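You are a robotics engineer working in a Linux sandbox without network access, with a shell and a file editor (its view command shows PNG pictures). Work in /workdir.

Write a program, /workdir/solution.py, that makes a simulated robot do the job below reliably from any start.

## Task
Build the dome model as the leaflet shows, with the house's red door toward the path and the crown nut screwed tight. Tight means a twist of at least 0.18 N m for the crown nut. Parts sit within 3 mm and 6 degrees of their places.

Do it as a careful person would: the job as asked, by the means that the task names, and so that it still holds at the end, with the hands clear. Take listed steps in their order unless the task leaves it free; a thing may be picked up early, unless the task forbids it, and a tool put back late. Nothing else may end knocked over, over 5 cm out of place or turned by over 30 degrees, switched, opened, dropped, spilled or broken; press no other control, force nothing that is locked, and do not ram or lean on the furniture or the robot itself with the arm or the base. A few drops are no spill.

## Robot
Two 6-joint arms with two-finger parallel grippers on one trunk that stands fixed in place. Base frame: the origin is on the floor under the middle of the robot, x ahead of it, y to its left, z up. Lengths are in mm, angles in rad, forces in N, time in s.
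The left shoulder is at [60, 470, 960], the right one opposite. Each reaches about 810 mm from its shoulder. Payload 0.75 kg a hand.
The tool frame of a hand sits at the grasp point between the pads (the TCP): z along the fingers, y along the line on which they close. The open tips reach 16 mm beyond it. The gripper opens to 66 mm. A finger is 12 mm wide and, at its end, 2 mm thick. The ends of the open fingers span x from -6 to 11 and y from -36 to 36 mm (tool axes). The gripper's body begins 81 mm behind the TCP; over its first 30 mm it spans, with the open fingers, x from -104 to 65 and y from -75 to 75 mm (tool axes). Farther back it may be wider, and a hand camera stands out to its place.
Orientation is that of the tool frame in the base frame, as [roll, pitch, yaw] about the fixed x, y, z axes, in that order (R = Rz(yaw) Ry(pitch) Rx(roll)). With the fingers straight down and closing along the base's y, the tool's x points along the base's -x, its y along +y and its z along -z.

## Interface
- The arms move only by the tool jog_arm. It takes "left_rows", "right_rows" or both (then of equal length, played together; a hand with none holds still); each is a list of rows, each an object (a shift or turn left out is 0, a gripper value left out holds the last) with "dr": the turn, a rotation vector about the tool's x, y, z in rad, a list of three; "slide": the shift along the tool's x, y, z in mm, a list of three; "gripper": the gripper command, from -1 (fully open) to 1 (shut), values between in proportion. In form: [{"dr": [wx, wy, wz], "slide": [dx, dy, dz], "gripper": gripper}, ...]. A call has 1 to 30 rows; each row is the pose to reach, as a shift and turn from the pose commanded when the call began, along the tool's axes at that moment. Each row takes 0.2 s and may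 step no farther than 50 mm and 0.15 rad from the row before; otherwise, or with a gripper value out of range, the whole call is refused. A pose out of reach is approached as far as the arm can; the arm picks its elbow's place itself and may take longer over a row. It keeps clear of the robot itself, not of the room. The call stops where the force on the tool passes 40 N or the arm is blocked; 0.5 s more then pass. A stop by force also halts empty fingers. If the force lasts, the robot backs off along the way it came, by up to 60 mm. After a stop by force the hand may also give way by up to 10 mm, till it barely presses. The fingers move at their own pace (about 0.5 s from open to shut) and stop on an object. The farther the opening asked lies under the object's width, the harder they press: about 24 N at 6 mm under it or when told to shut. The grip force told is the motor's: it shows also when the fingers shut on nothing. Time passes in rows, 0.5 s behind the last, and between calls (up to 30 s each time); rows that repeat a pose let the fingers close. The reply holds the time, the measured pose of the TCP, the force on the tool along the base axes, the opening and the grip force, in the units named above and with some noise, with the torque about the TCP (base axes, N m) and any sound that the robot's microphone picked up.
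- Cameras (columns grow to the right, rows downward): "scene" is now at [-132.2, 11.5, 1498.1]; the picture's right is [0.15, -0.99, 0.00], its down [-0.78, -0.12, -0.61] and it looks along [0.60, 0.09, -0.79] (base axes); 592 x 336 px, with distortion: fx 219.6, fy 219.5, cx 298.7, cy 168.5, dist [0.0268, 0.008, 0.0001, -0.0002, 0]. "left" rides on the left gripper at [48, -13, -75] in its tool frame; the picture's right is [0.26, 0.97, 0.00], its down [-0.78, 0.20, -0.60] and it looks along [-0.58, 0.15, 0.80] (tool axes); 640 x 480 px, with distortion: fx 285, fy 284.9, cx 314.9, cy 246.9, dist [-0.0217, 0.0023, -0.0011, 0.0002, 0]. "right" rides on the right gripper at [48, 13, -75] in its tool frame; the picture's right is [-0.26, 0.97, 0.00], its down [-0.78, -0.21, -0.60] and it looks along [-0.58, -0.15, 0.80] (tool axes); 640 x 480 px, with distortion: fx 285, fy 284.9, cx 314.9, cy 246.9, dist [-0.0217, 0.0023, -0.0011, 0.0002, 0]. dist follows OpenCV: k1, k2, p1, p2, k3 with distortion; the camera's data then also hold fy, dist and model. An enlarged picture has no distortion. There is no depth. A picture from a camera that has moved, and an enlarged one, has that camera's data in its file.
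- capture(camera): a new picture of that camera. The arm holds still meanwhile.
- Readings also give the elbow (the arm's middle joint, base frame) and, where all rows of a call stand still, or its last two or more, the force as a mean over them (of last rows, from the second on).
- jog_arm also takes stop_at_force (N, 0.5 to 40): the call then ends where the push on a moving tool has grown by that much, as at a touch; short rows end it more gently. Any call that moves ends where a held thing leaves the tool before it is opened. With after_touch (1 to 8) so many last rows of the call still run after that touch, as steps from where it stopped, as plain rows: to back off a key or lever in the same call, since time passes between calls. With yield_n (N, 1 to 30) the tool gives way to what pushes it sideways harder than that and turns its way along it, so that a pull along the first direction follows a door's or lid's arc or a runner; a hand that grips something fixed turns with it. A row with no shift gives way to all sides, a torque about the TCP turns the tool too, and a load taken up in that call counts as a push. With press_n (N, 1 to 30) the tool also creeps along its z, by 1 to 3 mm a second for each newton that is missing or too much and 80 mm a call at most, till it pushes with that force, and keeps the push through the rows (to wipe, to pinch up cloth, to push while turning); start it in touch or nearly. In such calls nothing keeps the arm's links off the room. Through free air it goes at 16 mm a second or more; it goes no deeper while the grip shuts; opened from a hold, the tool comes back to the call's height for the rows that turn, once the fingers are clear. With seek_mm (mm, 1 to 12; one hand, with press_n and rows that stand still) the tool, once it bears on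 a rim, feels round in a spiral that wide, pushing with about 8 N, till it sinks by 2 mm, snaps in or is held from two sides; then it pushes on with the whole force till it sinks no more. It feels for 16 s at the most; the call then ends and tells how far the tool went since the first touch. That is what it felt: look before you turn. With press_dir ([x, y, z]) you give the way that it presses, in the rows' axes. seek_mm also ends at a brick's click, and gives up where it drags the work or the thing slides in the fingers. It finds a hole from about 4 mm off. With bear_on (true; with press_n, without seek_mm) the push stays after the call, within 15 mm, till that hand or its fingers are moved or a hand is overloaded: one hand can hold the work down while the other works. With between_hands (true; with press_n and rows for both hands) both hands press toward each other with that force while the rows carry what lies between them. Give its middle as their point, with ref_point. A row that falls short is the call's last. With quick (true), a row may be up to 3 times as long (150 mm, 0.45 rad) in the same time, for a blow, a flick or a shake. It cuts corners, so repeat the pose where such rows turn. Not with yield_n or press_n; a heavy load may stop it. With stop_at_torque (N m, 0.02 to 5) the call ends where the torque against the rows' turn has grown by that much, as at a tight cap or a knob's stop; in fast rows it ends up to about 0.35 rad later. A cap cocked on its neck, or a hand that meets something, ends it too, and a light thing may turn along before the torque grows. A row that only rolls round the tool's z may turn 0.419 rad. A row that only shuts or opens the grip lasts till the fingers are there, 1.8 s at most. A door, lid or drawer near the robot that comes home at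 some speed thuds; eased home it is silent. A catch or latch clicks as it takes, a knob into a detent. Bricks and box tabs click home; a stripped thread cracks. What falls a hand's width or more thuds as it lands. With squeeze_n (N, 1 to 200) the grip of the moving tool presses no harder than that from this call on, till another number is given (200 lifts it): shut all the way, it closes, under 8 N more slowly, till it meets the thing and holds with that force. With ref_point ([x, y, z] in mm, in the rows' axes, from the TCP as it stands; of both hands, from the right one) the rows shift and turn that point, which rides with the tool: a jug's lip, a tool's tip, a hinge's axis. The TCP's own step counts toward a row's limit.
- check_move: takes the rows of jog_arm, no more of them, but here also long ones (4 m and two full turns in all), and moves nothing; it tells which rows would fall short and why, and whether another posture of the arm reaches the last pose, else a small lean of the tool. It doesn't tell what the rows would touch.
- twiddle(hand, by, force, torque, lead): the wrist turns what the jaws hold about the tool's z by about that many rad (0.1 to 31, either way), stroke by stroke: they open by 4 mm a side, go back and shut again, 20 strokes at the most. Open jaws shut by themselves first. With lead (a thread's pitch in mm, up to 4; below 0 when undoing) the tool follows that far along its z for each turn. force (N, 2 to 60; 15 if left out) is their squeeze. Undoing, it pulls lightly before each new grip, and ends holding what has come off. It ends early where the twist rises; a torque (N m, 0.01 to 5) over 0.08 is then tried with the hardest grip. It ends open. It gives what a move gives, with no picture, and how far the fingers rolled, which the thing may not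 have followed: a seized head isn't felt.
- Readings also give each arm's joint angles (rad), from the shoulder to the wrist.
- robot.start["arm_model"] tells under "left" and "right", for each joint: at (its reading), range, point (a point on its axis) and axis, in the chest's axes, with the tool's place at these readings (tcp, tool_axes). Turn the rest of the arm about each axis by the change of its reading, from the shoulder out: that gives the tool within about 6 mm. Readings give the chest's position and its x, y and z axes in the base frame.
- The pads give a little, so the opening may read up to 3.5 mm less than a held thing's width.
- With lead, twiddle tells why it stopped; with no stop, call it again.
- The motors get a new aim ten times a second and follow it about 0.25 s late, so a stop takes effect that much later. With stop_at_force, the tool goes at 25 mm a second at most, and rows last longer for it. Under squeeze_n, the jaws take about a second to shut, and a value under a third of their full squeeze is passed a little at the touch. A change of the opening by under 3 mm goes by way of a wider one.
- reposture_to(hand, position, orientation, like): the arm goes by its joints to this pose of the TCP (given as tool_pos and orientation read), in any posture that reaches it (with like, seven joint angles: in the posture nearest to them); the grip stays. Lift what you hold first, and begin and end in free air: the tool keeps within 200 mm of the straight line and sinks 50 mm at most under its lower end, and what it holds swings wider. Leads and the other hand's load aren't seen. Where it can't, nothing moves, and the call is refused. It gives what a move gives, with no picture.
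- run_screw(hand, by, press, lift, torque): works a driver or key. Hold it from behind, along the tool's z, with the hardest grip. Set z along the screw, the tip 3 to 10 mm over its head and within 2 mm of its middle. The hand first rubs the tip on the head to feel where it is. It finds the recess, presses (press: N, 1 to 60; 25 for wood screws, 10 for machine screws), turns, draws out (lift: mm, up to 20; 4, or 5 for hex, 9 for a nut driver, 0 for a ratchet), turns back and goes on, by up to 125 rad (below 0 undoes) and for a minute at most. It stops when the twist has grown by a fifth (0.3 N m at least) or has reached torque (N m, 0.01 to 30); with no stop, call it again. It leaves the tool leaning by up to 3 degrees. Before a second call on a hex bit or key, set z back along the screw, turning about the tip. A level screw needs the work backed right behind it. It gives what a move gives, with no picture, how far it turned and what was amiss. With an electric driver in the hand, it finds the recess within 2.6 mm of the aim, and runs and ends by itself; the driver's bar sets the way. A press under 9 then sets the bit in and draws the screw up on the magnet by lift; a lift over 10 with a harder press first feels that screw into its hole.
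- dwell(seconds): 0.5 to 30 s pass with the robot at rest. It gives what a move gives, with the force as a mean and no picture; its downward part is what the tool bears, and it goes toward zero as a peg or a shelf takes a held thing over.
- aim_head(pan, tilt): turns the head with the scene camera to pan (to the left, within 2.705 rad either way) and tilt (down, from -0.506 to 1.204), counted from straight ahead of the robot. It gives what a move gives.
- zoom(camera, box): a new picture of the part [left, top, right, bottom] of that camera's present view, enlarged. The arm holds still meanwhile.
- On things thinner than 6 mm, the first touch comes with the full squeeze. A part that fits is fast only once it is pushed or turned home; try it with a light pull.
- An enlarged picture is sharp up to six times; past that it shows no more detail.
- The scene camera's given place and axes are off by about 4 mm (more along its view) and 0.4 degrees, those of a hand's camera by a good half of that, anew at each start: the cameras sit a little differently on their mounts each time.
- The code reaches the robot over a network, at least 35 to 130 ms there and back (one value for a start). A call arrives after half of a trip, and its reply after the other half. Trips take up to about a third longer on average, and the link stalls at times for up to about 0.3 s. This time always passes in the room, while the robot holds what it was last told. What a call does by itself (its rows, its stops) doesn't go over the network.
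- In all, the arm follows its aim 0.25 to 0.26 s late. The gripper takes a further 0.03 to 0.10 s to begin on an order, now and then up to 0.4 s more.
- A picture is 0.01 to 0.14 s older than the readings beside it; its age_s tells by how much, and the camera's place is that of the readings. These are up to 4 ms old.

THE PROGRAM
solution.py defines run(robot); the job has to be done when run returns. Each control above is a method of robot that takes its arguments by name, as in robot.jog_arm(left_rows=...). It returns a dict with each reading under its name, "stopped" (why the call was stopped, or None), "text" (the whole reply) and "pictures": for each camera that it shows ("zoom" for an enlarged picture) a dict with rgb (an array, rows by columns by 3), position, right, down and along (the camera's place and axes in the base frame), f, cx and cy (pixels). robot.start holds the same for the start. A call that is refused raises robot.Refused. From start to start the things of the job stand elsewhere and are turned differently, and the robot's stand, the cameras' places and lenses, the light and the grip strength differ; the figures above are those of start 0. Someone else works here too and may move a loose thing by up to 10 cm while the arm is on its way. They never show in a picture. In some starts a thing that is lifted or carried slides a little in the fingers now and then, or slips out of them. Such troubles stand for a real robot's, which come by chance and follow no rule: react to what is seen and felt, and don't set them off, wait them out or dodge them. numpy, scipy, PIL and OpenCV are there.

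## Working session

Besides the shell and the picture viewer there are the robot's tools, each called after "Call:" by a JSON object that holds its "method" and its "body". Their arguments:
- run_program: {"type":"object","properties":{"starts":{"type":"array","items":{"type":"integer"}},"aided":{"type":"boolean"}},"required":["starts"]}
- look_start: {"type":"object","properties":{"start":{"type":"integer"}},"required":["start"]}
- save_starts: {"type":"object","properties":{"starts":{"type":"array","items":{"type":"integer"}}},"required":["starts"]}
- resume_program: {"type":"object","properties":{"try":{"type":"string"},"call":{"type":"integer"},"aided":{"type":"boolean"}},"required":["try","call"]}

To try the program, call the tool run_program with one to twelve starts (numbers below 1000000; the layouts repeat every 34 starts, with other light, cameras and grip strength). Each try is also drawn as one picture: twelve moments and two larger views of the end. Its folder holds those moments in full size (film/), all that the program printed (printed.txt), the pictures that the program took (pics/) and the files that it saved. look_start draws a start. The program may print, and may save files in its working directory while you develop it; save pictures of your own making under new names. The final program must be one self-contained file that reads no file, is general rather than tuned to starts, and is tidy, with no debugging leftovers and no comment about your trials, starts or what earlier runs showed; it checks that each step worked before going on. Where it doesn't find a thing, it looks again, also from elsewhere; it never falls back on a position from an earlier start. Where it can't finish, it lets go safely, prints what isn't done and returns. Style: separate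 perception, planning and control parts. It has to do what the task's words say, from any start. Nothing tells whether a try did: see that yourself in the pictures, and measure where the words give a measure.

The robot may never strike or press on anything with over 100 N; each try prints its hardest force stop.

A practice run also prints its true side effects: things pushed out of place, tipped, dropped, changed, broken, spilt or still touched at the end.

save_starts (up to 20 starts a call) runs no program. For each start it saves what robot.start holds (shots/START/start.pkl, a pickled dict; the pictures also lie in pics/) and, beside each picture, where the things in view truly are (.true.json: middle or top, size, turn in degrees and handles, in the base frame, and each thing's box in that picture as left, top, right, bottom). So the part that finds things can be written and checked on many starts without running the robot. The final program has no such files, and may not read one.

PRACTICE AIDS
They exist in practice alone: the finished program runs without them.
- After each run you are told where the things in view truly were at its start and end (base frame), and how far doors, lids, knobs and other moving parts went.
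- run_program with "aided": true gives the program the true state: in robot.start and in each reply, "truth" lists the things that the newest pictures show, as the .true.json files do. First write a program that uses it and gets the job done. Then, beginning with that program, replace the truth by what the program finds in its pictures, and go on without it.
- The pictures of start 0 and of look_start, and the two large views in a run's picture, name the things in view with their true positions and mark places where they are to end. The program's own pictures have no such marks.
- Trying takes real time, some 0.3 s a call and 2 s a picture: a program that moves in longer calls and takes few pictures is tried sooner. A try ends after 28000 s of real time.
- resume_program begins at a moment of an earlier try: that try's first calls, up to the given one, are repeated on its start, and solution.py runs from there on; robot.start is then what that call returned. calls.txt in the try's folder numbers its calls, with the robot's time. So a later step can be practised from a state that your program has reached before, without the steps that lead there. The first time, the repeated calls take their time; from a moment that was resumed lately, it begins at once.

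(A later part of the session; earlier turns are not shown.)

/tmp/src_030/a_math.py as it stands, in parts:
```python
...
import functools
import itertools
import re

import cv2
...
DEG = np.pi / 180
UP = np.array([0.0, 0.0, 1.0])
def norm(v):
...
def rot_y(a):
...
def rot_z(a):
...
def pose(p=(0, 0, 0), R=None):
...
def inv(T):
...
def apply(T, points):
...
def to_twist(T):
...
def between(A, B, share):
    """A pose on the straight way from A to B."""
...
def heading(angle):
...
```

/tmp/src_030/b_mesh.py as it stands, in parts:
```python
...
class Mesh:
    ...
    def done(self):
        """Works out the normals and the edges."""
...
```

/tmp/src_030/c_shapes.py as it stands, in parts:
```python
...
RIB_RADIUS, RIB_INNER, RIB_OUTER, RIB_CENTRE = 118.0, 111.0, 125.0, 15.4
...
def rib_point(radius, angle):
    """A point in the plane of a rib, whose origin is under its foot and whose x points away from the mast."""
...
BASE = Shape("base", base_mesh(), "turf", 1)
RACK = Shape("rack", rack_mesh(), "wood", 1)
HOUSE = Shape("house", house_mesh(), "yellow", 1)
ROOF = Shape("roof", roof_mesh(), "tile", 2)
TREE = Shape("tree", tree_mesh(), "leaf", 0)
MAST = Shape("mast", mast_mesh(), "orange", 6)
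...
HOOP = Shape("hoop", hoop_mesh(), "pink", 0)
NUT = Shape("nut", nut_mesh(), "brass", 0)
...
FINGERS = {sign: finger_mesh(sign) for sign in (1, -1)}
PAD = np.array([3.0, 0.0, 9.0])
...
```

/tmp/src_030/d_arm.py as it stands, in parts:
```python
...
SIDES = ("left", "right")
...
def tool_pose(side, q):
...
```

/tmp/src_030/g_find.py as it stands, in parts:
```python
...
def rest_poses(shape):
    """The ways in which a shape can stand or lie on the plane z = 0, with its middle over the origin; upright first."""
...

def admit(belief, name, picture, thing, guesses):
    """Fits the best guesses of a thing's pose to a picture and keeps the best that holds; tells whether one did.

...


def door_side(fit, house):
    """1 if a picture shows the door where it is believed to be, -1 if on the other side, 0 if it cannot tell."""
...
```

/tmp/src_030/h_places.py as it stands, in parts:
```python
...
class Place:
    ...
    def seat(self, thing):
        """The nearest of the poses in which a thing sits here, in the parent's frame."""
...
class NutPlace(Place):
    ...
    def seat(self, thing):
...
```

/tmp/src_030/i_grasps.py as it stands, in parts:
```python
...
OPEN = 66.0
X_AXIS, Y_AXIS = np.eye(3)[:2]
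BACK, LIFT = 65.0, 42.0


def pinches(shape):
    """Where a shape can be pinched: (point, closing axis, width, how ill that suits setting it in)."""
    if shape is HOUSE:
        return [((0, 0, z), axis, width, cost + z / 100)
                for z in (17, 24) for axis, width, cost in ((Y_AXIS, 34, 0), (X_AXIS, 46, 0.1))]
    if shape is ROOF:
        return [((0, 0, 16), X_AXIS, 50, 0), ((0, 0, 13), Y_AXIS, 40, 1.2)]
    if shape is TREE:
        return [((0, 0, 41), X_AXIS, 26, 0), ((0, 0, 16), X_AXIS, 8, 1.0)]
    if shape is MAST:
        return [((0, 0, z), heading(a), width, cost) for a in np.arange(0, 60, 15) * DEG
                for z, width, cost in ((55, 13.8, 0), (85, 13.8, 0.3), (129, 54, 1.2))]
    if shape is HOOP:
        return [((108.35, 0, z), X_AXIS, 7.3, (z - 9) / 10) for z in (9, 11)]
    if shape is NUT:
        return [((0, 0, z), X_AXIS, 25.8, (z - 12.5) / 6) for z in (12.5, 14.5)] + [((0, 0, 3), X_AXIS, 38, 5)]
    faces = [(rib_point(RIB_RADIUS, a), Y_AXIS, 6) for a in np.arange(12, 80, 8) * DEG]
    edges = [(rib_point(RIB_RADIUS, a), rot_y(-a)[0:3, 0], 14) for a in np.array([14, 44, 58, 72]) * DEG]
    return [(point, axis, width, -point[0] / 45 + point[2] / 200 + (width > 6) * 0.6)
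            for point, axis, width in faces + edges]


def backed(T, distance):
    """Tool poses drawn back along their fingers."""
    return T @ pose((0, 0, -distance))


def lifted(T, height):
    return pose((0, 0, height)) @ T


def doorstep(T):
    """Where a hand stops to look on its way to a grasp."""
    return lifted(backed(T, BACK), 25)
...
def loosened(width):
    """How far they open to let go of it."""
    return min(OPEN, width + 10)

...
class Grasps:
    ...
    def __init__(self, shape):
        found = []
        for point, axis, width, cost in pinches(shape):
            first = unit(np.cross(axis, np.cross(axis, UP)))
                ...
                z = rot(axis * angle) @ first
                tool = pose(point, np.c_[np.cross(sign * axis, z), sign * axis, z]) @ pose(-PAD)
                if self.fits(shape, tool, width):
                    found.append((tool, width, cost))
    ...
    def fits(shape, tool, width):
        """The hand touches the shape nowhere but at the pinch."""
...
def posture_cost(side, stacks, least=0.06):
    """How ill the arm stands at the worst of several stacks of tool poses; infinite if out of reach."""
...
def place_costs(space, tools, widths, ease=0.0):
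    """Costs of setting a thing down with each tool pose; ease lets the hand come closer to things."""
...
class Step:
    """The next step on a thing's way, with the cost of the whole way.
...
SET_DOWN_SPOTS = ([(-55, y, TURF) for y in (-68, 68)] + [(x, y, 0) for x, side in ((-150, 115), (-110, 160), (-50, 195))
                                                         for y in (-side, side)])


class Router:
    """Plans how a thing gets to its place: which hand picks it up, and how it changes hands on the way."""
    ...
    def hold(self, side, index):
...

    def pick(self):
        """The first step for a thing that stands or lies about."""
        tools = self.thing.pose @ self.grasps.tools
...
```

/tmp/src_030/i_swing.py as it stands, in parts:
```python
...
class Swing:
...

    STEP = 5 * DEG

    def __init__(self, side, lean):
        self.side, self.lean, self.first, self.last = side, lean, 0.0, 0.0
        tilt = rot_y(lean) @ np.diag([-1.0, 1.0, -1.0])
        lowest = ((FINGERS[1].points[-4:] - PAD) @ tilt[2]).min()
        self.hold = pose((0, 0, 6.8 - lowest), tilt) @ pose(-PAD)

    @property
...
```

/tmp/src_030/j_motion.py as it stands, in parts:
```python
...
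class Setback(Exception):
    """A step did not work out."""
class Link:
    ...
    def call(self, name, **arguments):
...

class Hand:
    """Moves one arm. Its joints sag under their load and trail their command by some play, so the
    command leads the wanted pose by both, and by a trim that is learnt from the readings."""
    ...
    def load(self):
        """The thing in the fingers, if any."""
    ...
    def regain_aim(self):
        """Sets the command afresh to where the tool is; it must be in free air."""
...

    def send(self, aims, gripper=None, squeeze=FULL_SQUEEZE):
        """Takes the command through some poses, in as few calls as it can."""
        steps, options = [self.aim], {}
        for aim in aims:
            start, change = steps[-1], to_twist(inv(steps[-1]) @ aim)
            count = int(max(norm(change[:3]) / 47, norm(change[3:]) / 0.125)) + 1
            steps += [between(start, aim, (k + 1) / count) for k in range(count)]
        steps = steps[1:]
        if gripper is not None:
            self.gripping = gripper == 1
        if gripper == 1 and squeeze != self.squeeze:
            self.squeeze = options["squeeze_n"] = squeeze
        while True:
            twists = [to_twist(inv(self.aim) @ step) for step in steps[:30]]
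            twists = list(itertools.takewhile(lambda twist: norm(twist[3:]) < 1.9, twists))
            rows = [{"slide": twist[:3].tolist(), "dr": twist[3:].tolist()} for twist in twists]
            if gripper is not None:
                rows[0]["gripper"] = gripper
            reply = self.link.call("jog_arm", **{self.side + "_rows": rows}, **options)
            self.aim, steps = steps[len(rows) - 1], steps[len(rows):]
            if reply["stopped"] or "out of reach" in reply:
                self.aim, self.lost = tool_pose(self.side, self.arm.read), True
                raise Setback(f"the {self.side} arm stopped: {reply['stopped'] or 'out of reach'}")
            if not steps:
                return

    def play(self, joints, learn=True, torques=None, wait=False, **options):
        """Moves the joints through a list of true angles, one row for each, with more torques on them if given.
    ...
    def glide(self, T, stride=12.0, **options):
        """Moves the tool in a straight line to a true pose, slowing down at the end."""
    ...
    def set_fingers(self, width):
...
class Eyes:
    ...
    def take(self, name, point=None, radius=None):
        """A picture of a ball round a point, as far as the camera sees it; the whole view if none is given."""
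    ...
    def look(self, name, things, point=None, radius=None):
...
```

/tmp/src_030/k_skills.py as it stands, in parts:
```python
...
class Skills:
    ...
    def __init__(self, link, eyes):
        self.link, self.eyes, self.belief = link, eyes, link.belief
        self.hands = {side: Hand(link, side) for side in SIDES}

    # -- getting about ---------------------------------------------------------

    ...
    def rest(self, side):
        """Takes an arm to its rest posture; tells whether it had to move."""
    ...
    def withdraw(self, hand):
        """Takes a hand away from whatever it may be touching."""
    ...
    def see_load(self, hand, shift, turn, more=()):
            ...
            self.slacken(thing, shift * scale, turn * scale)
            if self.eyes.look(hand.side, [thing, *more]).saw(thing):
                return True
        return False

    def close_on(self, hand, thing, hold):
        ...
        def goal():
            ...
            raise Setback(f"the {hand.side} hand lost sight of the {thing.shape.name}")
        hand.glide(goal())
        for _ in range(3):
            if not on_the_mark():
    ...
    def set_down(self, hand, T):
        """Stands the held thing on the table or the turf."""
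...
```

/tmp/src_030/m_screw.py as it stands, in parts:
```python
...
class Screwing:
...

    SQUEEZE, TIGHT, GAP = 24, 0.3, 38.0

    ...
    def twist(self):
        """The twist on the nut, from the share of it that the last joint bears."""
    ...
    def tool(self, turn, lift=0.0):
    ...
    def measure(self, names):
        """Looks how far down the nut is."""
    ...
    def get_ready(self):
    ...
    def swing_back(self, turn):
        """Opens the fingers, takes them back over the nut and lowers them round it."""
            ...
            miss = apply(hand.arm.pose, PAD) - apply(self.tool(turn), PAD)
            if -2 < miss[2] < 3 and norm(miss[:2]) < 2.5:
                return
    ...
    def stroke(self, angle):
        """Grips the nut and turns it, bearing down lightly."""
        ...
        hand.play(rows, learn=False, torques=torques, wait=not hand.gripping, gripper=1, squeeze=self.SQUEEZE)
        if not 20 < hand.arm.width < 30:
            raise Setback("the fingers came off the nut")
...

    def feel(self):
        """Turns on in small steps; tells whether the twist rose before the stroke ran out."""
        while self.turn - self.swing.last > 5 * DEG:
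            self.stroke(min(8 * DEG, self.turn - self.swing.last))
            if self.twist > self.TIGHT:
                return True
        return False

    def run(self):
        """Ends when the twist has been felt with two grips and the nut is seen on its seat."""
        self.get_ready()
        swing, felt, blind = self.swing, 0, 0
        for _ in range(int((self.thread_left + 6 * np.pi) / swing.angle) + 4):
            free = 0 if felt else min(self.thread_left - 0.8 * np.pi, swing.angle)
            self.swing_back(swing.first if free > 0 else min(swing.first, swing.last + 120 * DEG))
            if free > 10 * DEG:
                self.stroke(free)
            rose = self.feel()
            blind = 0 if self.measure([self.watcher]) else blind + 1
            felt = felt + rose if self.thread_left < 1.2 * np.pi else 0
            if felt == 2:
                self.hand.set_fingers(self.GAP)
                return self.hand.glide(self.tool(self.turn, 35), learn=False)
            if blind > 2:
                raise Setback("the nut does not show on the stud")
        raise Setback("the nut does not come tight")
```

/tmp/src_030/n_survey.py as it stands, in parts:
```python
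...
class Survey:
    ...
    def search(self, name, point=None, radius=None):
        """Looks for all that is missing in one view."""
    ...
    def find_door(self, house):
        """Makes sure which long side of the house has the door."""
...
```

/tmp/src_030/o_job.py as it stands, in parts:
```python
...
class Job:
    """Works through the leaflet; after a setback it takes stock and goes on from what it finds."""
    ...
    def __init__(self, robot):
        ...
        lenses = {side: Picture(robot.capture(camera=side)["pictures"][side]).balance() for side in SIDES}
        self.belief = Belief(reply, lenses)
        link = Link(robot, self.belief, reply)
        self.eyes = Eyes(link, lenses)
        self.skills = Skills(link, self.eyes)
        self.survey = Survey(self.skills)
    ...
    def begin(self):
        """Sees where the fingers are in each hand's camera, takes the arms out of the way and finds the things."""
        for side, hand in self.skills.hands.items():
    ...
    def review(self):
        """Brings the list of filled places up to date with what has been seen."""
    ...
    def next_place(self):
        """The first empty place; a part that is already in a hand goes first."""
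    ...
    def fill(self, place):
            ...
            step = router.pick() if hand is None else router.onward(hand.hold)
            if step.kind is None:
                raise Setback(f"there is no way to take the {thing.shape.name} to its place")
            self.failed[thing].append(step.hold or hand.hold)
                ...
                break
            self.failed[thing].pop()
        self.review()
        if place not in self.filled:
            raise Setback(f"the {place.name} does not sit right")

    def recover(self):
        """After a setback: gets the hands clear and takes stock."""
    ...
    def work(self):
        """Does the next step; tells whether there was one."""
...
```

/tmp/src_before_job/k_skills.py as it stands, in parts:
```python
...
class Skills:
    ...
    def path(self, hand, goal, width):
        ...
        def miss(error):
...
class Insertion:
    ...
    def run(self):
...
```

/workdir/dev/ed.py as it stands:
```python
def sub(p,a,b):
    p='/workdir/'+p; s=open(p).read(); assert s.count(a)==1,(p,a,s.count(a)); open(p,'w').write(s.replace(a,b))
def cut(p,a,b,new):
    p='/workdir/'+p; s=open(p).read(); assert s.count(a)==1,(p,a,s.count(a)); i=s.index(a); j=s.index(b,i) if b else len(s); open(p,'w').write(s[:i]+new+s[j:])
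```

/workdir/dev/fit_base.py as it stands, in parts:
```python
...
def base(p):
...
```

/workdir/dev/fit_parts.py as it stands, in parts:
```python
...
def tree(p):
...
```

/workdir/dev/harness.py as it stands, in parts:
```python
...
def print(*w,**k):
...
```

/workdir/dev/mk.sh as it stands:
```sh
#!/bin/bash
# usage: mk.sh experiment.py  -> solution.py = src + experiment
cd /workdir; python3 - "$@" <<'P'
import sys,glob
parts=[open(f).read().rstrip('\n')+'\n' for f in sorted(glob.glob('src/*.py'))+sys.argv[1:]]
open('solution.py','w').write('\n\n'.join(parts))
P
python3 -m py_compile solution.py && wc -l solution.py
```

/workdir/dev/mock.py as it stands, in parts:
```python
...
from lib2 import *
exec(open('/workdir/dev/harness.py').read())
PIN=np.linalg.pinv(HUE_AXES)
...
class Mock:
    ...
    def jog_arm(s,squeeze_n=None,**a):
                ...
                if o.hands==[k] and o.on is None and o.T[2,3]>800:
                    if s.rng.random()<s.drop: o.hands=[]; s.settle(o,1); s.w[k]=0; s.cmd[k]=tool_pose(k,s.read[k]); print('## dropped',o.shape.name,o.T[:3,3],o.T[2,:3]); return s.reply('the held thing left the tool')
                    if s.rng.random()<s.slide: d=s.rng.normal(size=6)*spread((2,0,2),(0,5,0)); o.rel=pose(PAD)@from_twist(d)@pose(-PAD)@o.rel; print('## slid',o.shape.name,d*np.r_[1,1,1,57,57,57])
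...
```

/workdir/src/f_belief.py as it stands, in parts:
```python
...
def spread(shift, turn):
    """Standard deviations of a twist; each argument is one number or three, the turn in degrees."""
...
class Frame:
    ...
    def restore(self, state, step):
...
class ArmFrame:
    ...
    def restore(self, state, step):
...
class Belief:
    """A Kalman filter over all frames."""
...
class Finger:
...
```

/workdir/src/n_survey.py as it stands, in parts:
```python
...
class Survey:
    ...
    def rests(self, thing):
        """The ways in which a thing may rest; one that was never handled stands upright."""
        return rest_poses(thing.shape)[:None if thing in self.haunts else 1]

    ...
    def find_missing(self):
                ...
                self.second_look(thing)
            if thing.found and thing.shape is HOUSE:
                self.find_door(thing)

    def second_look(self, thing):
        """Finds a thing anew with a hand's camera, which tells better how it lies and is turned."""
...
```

View /tmp/a.png

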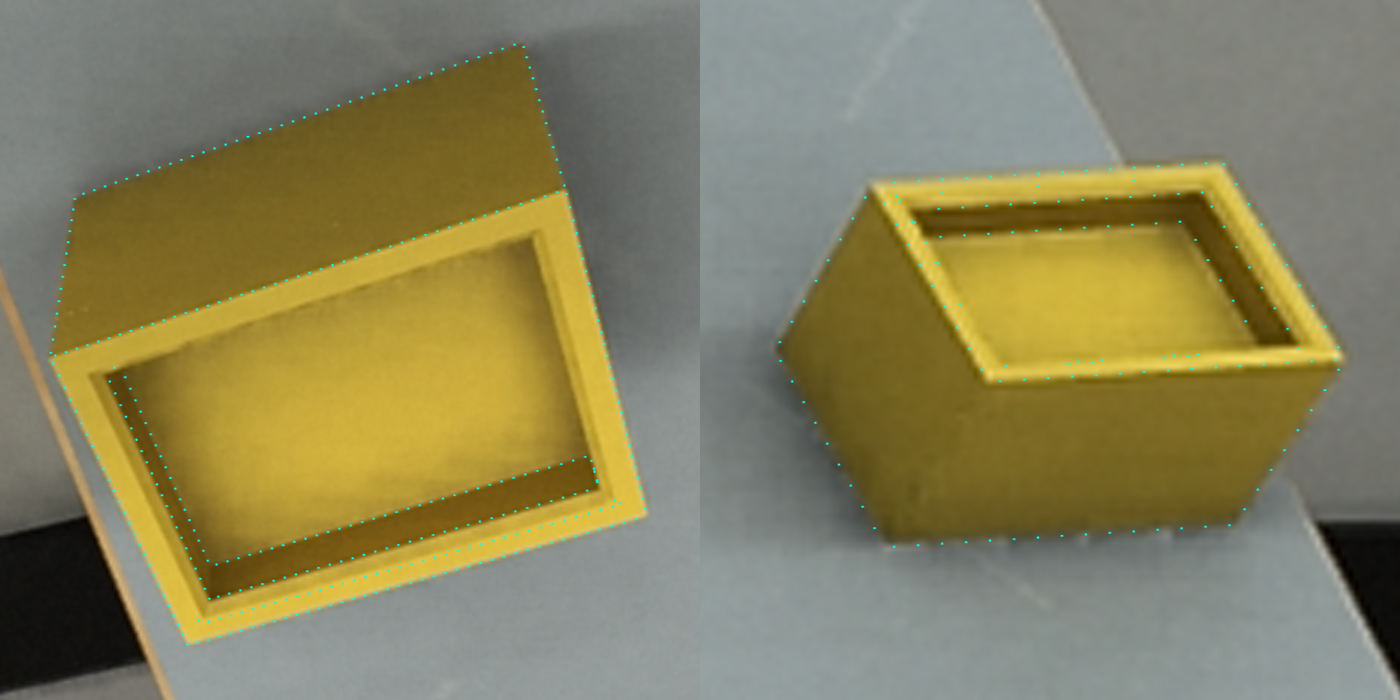

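```bash
cd /workdir; sed -n 1,40p src/a_math.py; python3 - <<'E'
import sys; sys.path.insert(0,'/workdir/dev')
from ed import *
# ---- finding
cut('src/g_find.py','def admit(belief','def door_side','''def try_poses(belief, name, picture, thing, parent, trials):
    """Fits a thing to a picture from several poses and keeps the best fit that holds; tells whether one did.

    A trial is a score, a pose, how doubtful that is, and the axes of this doubt.
    """
    before, P, was = belief.snapshot(), belief.P, (thing.parent, thing.found)
    best, outcome = -np.inf, None
    for score, T, sigmas, axes in trials:
        belief.P = P.copy()
        belief.put(thing, parent, inv(parent.pose) @ T, np.zeros(6))
        belief.loosen(thing, sigmas, inv(T) @ axes)
        fit = Fit(belief, name, picture).run([thing])
        if fit.saw(thing, 14):
            match = fit.results[thing]
            score += match.overall if thing.shape is MAST else match.quality - 5 * fit.blotchiness(thing)
            if score > best:
                best, outcome = score, (belief.snapshot(), belief.P)
        belief.restore(before)
    thing.parent, thing.found = (parent, True) if outcome else was
    state, belief.P = outcome or (before, P)
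    belief.restore(state)
    return outcome is not None


def admit(belief, name, picture, thing, guesses):
    """Takes a thing as found on the table if one of the best guesses of its pose holds; tells whether one did.

    Colours do not tell how the mast is turned about its shaft, nor which end of the house is which.
    """
    floor = 0.1 if thing.shape in (BASE, RACK) else 3
    least, trials = max(0.25, max(score for score, _ in guesses) - 0.15), []
    for score, T in guesses:
        tilt, middle = floor / 3 if T[2, 2] > 0.999 else 3, pose(apply(T, thing.shape.centre))
        poses = {MAST: [T @ pose(R=rot_z(turn)) for turn in np.arange(0, 60, 12) * DEG],
                 HOUSE: [T, middle @ pose(R=rot_z(np.pi)) @ inv(middle) @ T]}.get(thing.shape, [T])
        trials += [(score, T, spread((5, 5, floor), (tilt, tilt, 5)), middle) for T in poses if score > least]
    return try_poses(belief, name, picture, thing, belief.table, trials)


def find_in_fingers(belief, picture, thing):
    """Finds a held thing that has swung round the line between the fingers; tells whether it could."""
    arm = thing.parent
    pad = arm.pose @ pose(PAD)
    trials = [(-0.2 * abs(turn), pad @ pose(R=rot_y(turn)) @ inv(pad) @ thing.pose, spread((5, 1, 5), (2, 5, 2)), pad)
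              for turn in np.arange(-40, 50, 10) * DEG]
    return try_poses(belief, arm.side, picture, thing, arm, trials)


''')
sub('src/n_survey.py','''        """The ways in which a thing may rest; one that was never handled stands upright."""
        return rest_poses(thing.shape)[:None if thing in self.haunts else 1]''','''        """The ways in which a thing may rest; it stands upright unless it may have been upset."""
        return rest_poses(thing.shape)[:None if thing in self.skills.upset else 1]''')
sub('src/n_survey.py','''            if thing.found and thing.shape is HOUSE:
                self.find_door(thing)
''','''            if thing.found and thing.shape is HOUSE:
                self.find_door(thing)
        self.skills.upset.update(belief.missing)
''')
sub('src/k_skills.py','''        self.hands = {side: Hand(link, side) for side in SIDES}
''','''        self.hands = {side: Hand(link, side) for side in SIDES}
        self.upset = set()
''')
sub('src/k_skills.py','''        hand.glide(goal())
        for _ in range(3):''','''        self.upset.add(thing)
        hand.glide(goal())
        for _ in range(3):''')
sub('src/k_skills.py','''            if self.eyes.look(hand.side, [thing, *more]).saw(thing):
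                return True
        return False
''','''            fit = self.eyes.look(hand.side, [thing, *more])
            if fit.saw(thing):
                return True
        return fit.showed(thing, 20) and find_in_fingers(self.belief, fit.picture, thing)
''')
# ---- motion
cut('src/j_motion.py','''    def send(self, aims''','''    def play(self''','''    def send(self, aims, gripper=None, squeeze=FULL_SQUEEZE):
        """Takes the command through some poses, in as few calls as it can."""
        aims, options = list(aims), {}
        if gripper is not None:
            self.gripping = gripper == 1
        if gripper == 1 and squeeze != self.squeeze:
            self.squeeze = options["squeeze_n"] = squeeze
        while aims:
            aims = short_steps(self.aim, aims)
            twists = [to_twist(inv(self.aim) @ aim) for aim in aims[:30]]
            twists = itertools.takewhile(lambda twist: norm(twist[3:]) < 1.9, twists)
            rows = [{"slide": twist[:3].tolist(), "dr": twist[3:].tolist()} for twist in twists]
            if gripper is not None:
                rows[0]["gripper"] = gripper
            reply = self.link.call("jog_arm", **{self.side + "_rows": rows}, **options)
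            trouble = "out of reach" if "out of reach" in reply else reply["stopped"]
            parting = re.search(r"row (\\d+).*left the tool", trouble or "")
            if not trouble:
                self.aim, aims = aims[len(rows) - 1], aims[len(rows):]
            elif parting and (self.load is None or self.arm.width > 2):
                self.aim, aims = tool_pose(self.side, self.arm.read), aims[min(int(parting[1]), len(aims) - 1):]
            else:
                self.aim, self.lost = tool_pose(self.side, self.arm.read), True
                raise Setback(f"the {self.side} arm stopped: {trouble}")

''')
sub('src/j_motion.py','''class Hand:
''','''def short_steps(start, aims):
    """Poses that lead through some aims in steps that one row may take."""
    steps = []
    for aim in aims:
        change = to_twist(inv(start) @ aim)
        count = int(max(norm(change[:3]) / 47, norm(change[3:]) / 0.125)) + 1
        steps += [between(start, aim, (k + 1) / count) for k in range(count)]
        start = aim
    return steps


class Hand:
''')
sub('src/a_math.py','import itertools\n','import itertools\nimport re\n')
# ---- grasps
cut('src/i_grasps.py','def pinches(shape)','def backed','''def pinches(shape):
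    """Where a shape can be pinched: (point, closing axis, width, how ill that suits setting it in).

    A direction may follow: the fingers then come that way, and their tips go just as far as the point.
    """
    if shape is HOUSE:
        return [((0, 0, z), axis, width, cost + z / 100)
                for z in (17, 24) for axis, width, cost in ((Y_AXIS, 34, 0), (X_AXIS, 46, 0.1))]
    if shape is ROOF:
        return [((0, 0, 16), X_AXIS, 50, 0), ((0, 0, 13), Y_AXIS, 40, 1.2)]
    if shape is TREE:
        return [((0, 0, 41), X_AXIS, 26, 0), ((0, 0, 16), X_AXIS, 8, 1.0)]
    if shape is MAST:
        return [((0, 0, z), heading(a), width, cost) for a in np.arange(0, 60, 15) * DEG
                for z, width, cost in ((55, 13.8, 0), (85, 13.8, 0.3), (129, 54, 1.2))]
    if shape is HOOP:
        return [((108.35, 0, z), X_AXIS, 7.3, (z - 9) / 10) for z in (9, 11)]
    if shape is NUT:
        return [(KNURL_GRIP * UP, X_AXIS, 25.8, 0.2, -UP), ((0, 0, 3), X_AXIS, 38, 5)]
    faces = [(rib_point(RIB_RADIUS, a), Y_AXIS, 6) for a in np.arange(12, 80, 8) * DEG]
    edges = [(rib_point(RIB_RADIUS, a), rot_y(-a)[0:3, 0], 14) for a in np.array([14, 44, 58, 72]) * DEG]
    return ([(point, axis, width, -point[0] / 45 + point[2] / 200 + (width > 6) * 0.6) for point, axis, width in faces + edges]
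            + [(point + 1.3 * way, axis, width, 5, way) for point, axis, width in edges for way in (Y_AXIS, -Y_AXIS)])


def pinching_tool(point, R, way=None):
    """The pose of a tool with its pads at a point, or with its fingertips that far along a direction."""
    if way is not None:
        point = point - way * ((FINGERS[1].points[-4:] - PAD) @ (way @ R)).max()
    return pose(point, R) @ pose(-PAD)


''')
sub('src/i_grasps.py','''        for point, axis, width, cost in pinches(shape):''','''        for point, axis, width, cost, *way in pinches(shape):''')
sub('src/i_grasps.py','''                tool = pose(point, np.c_[np.cross(sign * axis, z), sign * axis, z]) @ pose(-PAD)
                if self.fits(shape, tool, width):''','''                tool = pinching_tool(point, np.c_[np.cross(sign * axis, z), sign * axis, z], *way)
                if (not way or z @ way[0] > 0.45) and self.fits(shape, tool, width):''')
sub('src/i_grasps.py','min(OPEN, width + 10)','min(OPEN, 1.45 * width + 7)')
sub('src/i_grasps.py','BACK, LIFT = 65.0, 42.0','BACK, LIFT, KNURL_GRIP = 65.0, 42.0, 7.5')
sub('src/i_swing.py','''        tilt = rot_y(lean) @ np.diag([-1.0, 1.0, -1.0])
        lowest = ((FINGERS[1].points[-4:] - PAD) @ tilt[2]).min()
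        self.hold = pose((0, 0, 6.8 - lowest), tilt) @ pose(-PAD)
''','''        self.hold = pinching_tool(KNURL_GRIP * UP, rot_y(lean) @ np.diag([-1.0, 1.0, -1.0]), -UP)
''')
sub('src/i_swing.py','''    STEP = 5 * DEG

''','')
E
grep -n "STEP" src/*.py
```

```text
"""Builds the dome model: house, roof, trees, mast, ribs, hoop and crown nut.

The file has four parts: geometry (frames, shapes, the arm), perception (fitting
the shapes to pictures), planning (grasps and paths) and control (moves and the job).
Lengths are in mm, angles in rad, poses are 4 x 4 matrices in the robot's base frame.
"""
import functools
import itertools
import re

import cv2
import numpy as np
from scipy.spatial import ConvexHull, cKDTree
from scipy.spatial.transform import Rotation

cv2.setNumThreads(1)

# =============================================================================
# Geometry: frames
# =============================================================================

DEG = np.pi / 180
UP = np.array([0.0, 0.0, 1.0])


def norm(v):
    return float(np.linalg.norm(v))


def unit(v):
    v = np.asarray(v, float)
    return v / (np.linalg.norm(v, axis=-1, keepdims=True) + 1e-12)


def wrap(angle, period=2 * np.pi):
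    return (angle + period / 2) % period - period / 2


def skew(v):
    return np.array([[0.0, -v[2], v[1]], [v[2], 0.0, -v[0]], [-v[1], v[0], 0.0]])
```

```bash
cd /workdir; python3 - <<'E'
import sys; sys.path.insert(0,'/workdir/dev')
from ed import *
sub('src/j_motion.py','aims, options = list(aims), {}','aims, options, partings = list(aims), {}, 0')
sub('src/j_motion.py','''            elif parting and (self.load is None or self.arm.width > 2):
''','''            elif parting and partings < 3 and (self.load is None or self.arm.width > 2):
                partings += 1
''')
sub('src/j_motion.py','''        """Takes the command through some poses, in as few calls as it can."""''','''        """Takes the command through some poses, in as few calls as it can.

        A stop for a thing having left the tool counts only where the fingers have lost their load.
        """''')
sub('src/m_screw.py','''    SQUEEZE, TIGHT, GAP = 24, 0.3, 38.0''','''    SQUEEZE, TIGHT, GAP = 24, 0.38, 41.0''')
sub('src/m_screw.py','''            if -2 < miss[2] < 3 and norm(miss[:2]) < 2.5:''','''            if -1.7 < miss[2] < 2.7 and norm(miss[:2]) < 2.5:''')
sub('src/m_screw.py','''        if not 20 < hand.arm.width < 30:''','''        if not 20 < hand.arm.width < 39:''')
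cut('src/m_screw.py','    def feel(self)',None,'''    def feel(self):
        """Turns on in small steps; tells whether the nut held against the fingers before the stroke ran out.

        It does where the twist is high, or where it has risen and the knurl's corners force the fingers apart.
        """
        widths, twists = [], []
        while self.turn - self.swing.last > 5 * DEG:
            self.stroke(min(8 * DEG, self.turn - self.swing.last))
            widths.append(self.hand.arm.width)
            twists.append(self.twist)
            if twists[-1] > self.TIGHT or (widths[-1] - min(widths) > 0.9 and np.ptp(twists) > 0.15):
                return True
        return False

    def run(self):
        """Ends when the nut has held against two grips and is seen on its seat."""
        self.get_ready()
        swing, hand, felt = self.swing, self.hand, 0
        for _ in range(int((self.thread_left + 4 * np.pi) / swing.angle) + 6):
            free = 0 if felt else min(self.thread_left - 0.6 * np.pi, swing.angle)
            self.swing_back(swing.first if free > 0 else min(swing.first, swing.last + 120 * DEG))
            if free > 10 * DEG:
                self.stroke(free)
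            felt += self.feel()
            if felt == 2:
                break
            self.measure([self.watcher])
        hand.set_fingers(self.GAP)
        hand.glide(self.tool(self.turn, 35), learn=False)
        if not (self.measure([self.watcher, hand.side]) and self.thread_left < 1.4 * np.pi and felt == 2):
            raise Setback("the nut does not come tight on its seat")
''')
# ---- laying down
sub('src/i_grasps.py','''    def pick(self):
''','''    def laying_down(self, hold):
        """A pose on the table in which to leave the held thing: at rest if that can be, else as it hangs."""
        shape, space = self.thing.shape, self.spaces[hold.side]
        R = self.thing.pose[:3, :3]
        hanging = pose((*-(R @ shape.centre)[:2], -(shape.mesh.points @ R[2]).min()), R)
        turns = np.array([pose(R=rot_z(turn)) for turn in np.arange(0, 360, 30) * DEG])
        for rests in (rest_poses(shape), [hanging], [lifted(hanging, 15)]):
            poses = np.concatenate([self.belief.table.pose @ pose(spot) @ turns @ rest for spot in FREE_SPOTS for rest in rests])
            costs = posture_cost(hold.side, [poses @ hold.tool])
            for T in poses[np.argsort(costs)[:np.isfinite(costs).sum()]]:
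                if (space.tree.query(apply(T, shape.cloud[::5]), distance_upper_bound=30)[0].min() > 20
                        and np.isfinite(place_costs(space, (T @ hold.tool)[None], [hold.width], ease=1.0)[0])):
                    return Step(0, "set down", at=T)
        return Step(np.inf)

    def pick(self):
''')
sub('src/i_grasps.py','''class Router:''','''FREE_SPOTS = [(x, side * y, 0) for x in (-140, -80, -10) for y in (170, 240, 310, 380, 450) for side in (1, -1)]


class Router:''')
sub('src/i_grasps.py','''                                                         for y in (-side, side)])


FREE''','''                                                         for y in (-side, side)])
FREE''')
sub('src/o_job.py','''            if step.kind is None:
                raise''','''            if step.kind is None and hand is not None:
                step = router.laying_down(hand.hold)
            if step.kind is None:
                raise''')
sub('src/o_job.py','''            self.failed[thing].pop()
        self.review()''','''            self.failed[thing].pop()
        if thing.shape is HOUSE:
            self.survey.find_door(thing)
        self.review()''')
cut('src/o_job.py','    def run(self):',None,'''    def run(self):
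        """Goes on till the job is done, or till one place has had too many setbacks."""
        setbacks, shaken = {}, False
        while True:
            try:
                if not self.belief.base.known and not self.filled:
                    self.begin()
                elif shaken:
                    self.recover()
                shaken = False
                if not self.work():
                    return
            except Setback as setback:
                print("Setback:", setback)
                shaken, place = True, self.next_place()
                setbacks[place] = setbacks.get(place, 0) + 1
                if setbacks[place] > self.PATIENCE:
                    return

    def free_hand(self, hand):
        """Puts down what a hand holds, and takes it clear."""
        self.skills.withdraw(hand)
        if hand.load is not None:
            step = Router(self.belief, hand.load, hand.load.pose).laying_down(hand.hold)
            if step.kind is None:
                raise Setback(f"there is no room for the {hand.load.shape.name}")
            self.skills.set_down(hand, step.at)
        self.skills.rest(hand.side)

    def finish(self):
        """Frees the hands and tells what is not done."""
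        for hand in sorted(self.skills.hands.values(), key=lambda hand: hand.load is not None):
            for _ in range(3):
                try:
                    self.free_hand(hand)
                    break
                except Setback as setback:
                    print("Setback:", setback)
        undone = [place.name for place in self.places if place not in self.filled]
        undone += [] if self.tight else ["tightening the nut"]
        print("Not done: " + ", ".join(undone) if undone else "The model is built and the crown nut is tight.")


def run(robot):
    job = Job(robot)
    try:
        job.run()
    finally:
        job.finish()
''')
E
grep -n "def way_out" -B3 src/i_grasps.py | head; sed -n 25,35p src/o_job.py
```

```text
143-    return costs
144-
145-
146:def way_out(space, T, width):
            hand.regain_aim()
            hand.play(eased([hand.arm.joints, hand.arm.joints - 0.1 * np.eye(6)[1], rest_joints(side)]))
        self.survey.find_base()
        self.survey.find_missing()

    def holder(self, thing):
        return next((hand for hand in self.skills.hands.values() if hand.load is thing), None)

    def review(self):
        """Brings the list of filled places up to date with what has been seen."""
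        for place in self.places:
```

```bash
cd /workdir; python3 - <<'E'
import sys; sys.path.insert(0,'/workdir/dev')
from ed import *
sub('src/o_job.py','''        self.belief = Belief(reply, lenses)
''','''        self.belief = Belief(reply, lenses)
        for side, arm in self.belief.arms.items():
            Fit(self.belief, side, lenses[side]).run([Finger(arm, sign) for sign in (1, -1)])
''')
cut('src/o_job.py','''        """Sees where the fingers''','''            hand.regain_aim()''','''        """Takes the arms out of the way and finds the things."""
        for side, hand in self.skills.hands.items():
''')
sub('src/o_job.py','''        setbacks, shaken = {}, False
''','''        setbacks, begun, shaken = {}, False, False
''')
sub('src/o_job.py','''                if not self.belief.base.known and not self.filled:
                    self.begin()
                elif shaken:
                    self.recover()
                shaken = False
''','''                if not begun:
                    self.begin()
                elif shaken:
                    self.recover()
                begun, shaken = True, False
''')
sub('dev/mock.py',"return s.reply('the held thing left the tool')","return s.reply('stopped in row 1 (x hand): the held thing left the tool')")
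E
cd dev; (python3 mock.py 3 > /tmp/m1.txt 2>&1 &) ; timeout 570 python3 mock.py 16 slide=0.004 shove=0.04; cat /tmp/m1.txt
```

```text
## slid tree [-0.02  0.    0.42 -0.    2.33  0.  ]
## shoved hoop
## slid hoop [ 2.64  0.   -2.72 -0.   -3.5   0.  ]
16 slide=0.004 shove=0.04 seated 13 turned 38 hits {} 189s
3 seated 13 turned 38 hits {} 183s
```

```bash
cd /workdir/dev; (timeout 570 python3 mock.py 5 drop=0.004 seed=1 > /tmp/m1.txt 2>&1 &) ; timeout 570 python3 mock.py 7 slide=0.03 shove=0.1 seed=2; sleep 5; cat /tmp/m1.txt; grep -hE "Setback|##" /tmp/mock_5_*/printed.txt | cut -c1-140
```

```text
## shoved mast
## slid roof [ 0.63 -0.   -3.91  0.    7.75  0.  ]
## slid tree [ 1.71  0.   -0.69  0.    7.27 -0.  ]
## slid mast [-0.45 -0.   -0.18 -0.    6.69  0.  ]
## slid mast [ 2.17  0.   -2.11 -0.    2.4   0.  ]
## slid mast [-2.31  0.   -0.36  0.    1.06  0.  ]
## slid rib [ 3.41 -0.    0.09  0.   -5.23  0.  ]
## slid rib [ 0.91  0.   -1.36  0.   -2.14  0.  ]
## slid rib [ 1.21  0.   -3.52 -0.   -4.24  0.  ]
## shoved nut
## slid rib [ 4.34 -0.    0.28  0.   -3.96 -0.  ]
## slid rib [ 1.16 -0.    0.78 -0.   -2.27  0.  ]
## slid rib [ 0.72 -0.   -1.35  0.    4.67 -0.  ]
## slid rib [ 4.17  0.   -3.39 -0.    6.37 -0.  ]
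## shoved hoop
## slid rib [-0.18  0.    0.18  0.   -0.92  0.  ]
## slid rib [ 0.06 -0.    1.78  0.   -4.89  0.  ]
## slid rib [-0.35  0.   -3.53 -0.    1.8  -0.  ]
## shoved hoop
## slid rib [-1.64  0.    1.16 -0.   -0.01  0.  ]
## slid rib [-1.26 -0.    2.18  0.   -1.45  0.  ]
## slid rib [ 0.15 -0.    2.23  0.   -2.64  0.  ]
## slid hoop [ 2.48 -0.   -1.07 -0.    9.15  0.  ]
## slid hoop [ 2.45  0.   -1.98 -0.    3.87 -0.  ]
## slid hoop [ 5.81  0.   -3.74 -0.   -0.13  0.  ]
## slid hoop [-0.29 -0.    1.81 -0.   -0.89  0.  ]
Setback: the hoop does not show in its place
## shoved hoop
Setback: a part for the hoop was not found
## shoved hoop
Setback: a part for the hoop was not found
## shoved hoop
## shoved hoop
Setback: there is no way to take the hoop to its place
Setback: there is no way to take the hoop to its place
Setback: there is no way to take the hoop to its place
Setback: there is no way to take the hoop to its place
Setback: there is no way to take the hoop to its place
Not done: hoop, crown nut, tightening the nut
7 slide=0.03 shove=0.1 seed=2 seated 11 turned 0 hits {} 236s
## dropped rib [432.19 194.41 761.  ] [ 0. -1.  0.]
Setback: the left arm stopped: stopped in row 1 (x hand): the held thing left the tool
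5 drop=0.004 seed=1 seated 13 turned 38 hits {} 221s
## dropped rib [432.19 194.41 761.  ] [ 0. -1.  0.]
Setback: the left arm stopped: stopped in row 1 (x hand): the held thing left the tool
```

```bash
cd /workdir; dev/mk.sh dev/harness.py; rm -rf /tmp/src_031; cp -r src /tmp/src_031
```

```text
3175 solution.py
```

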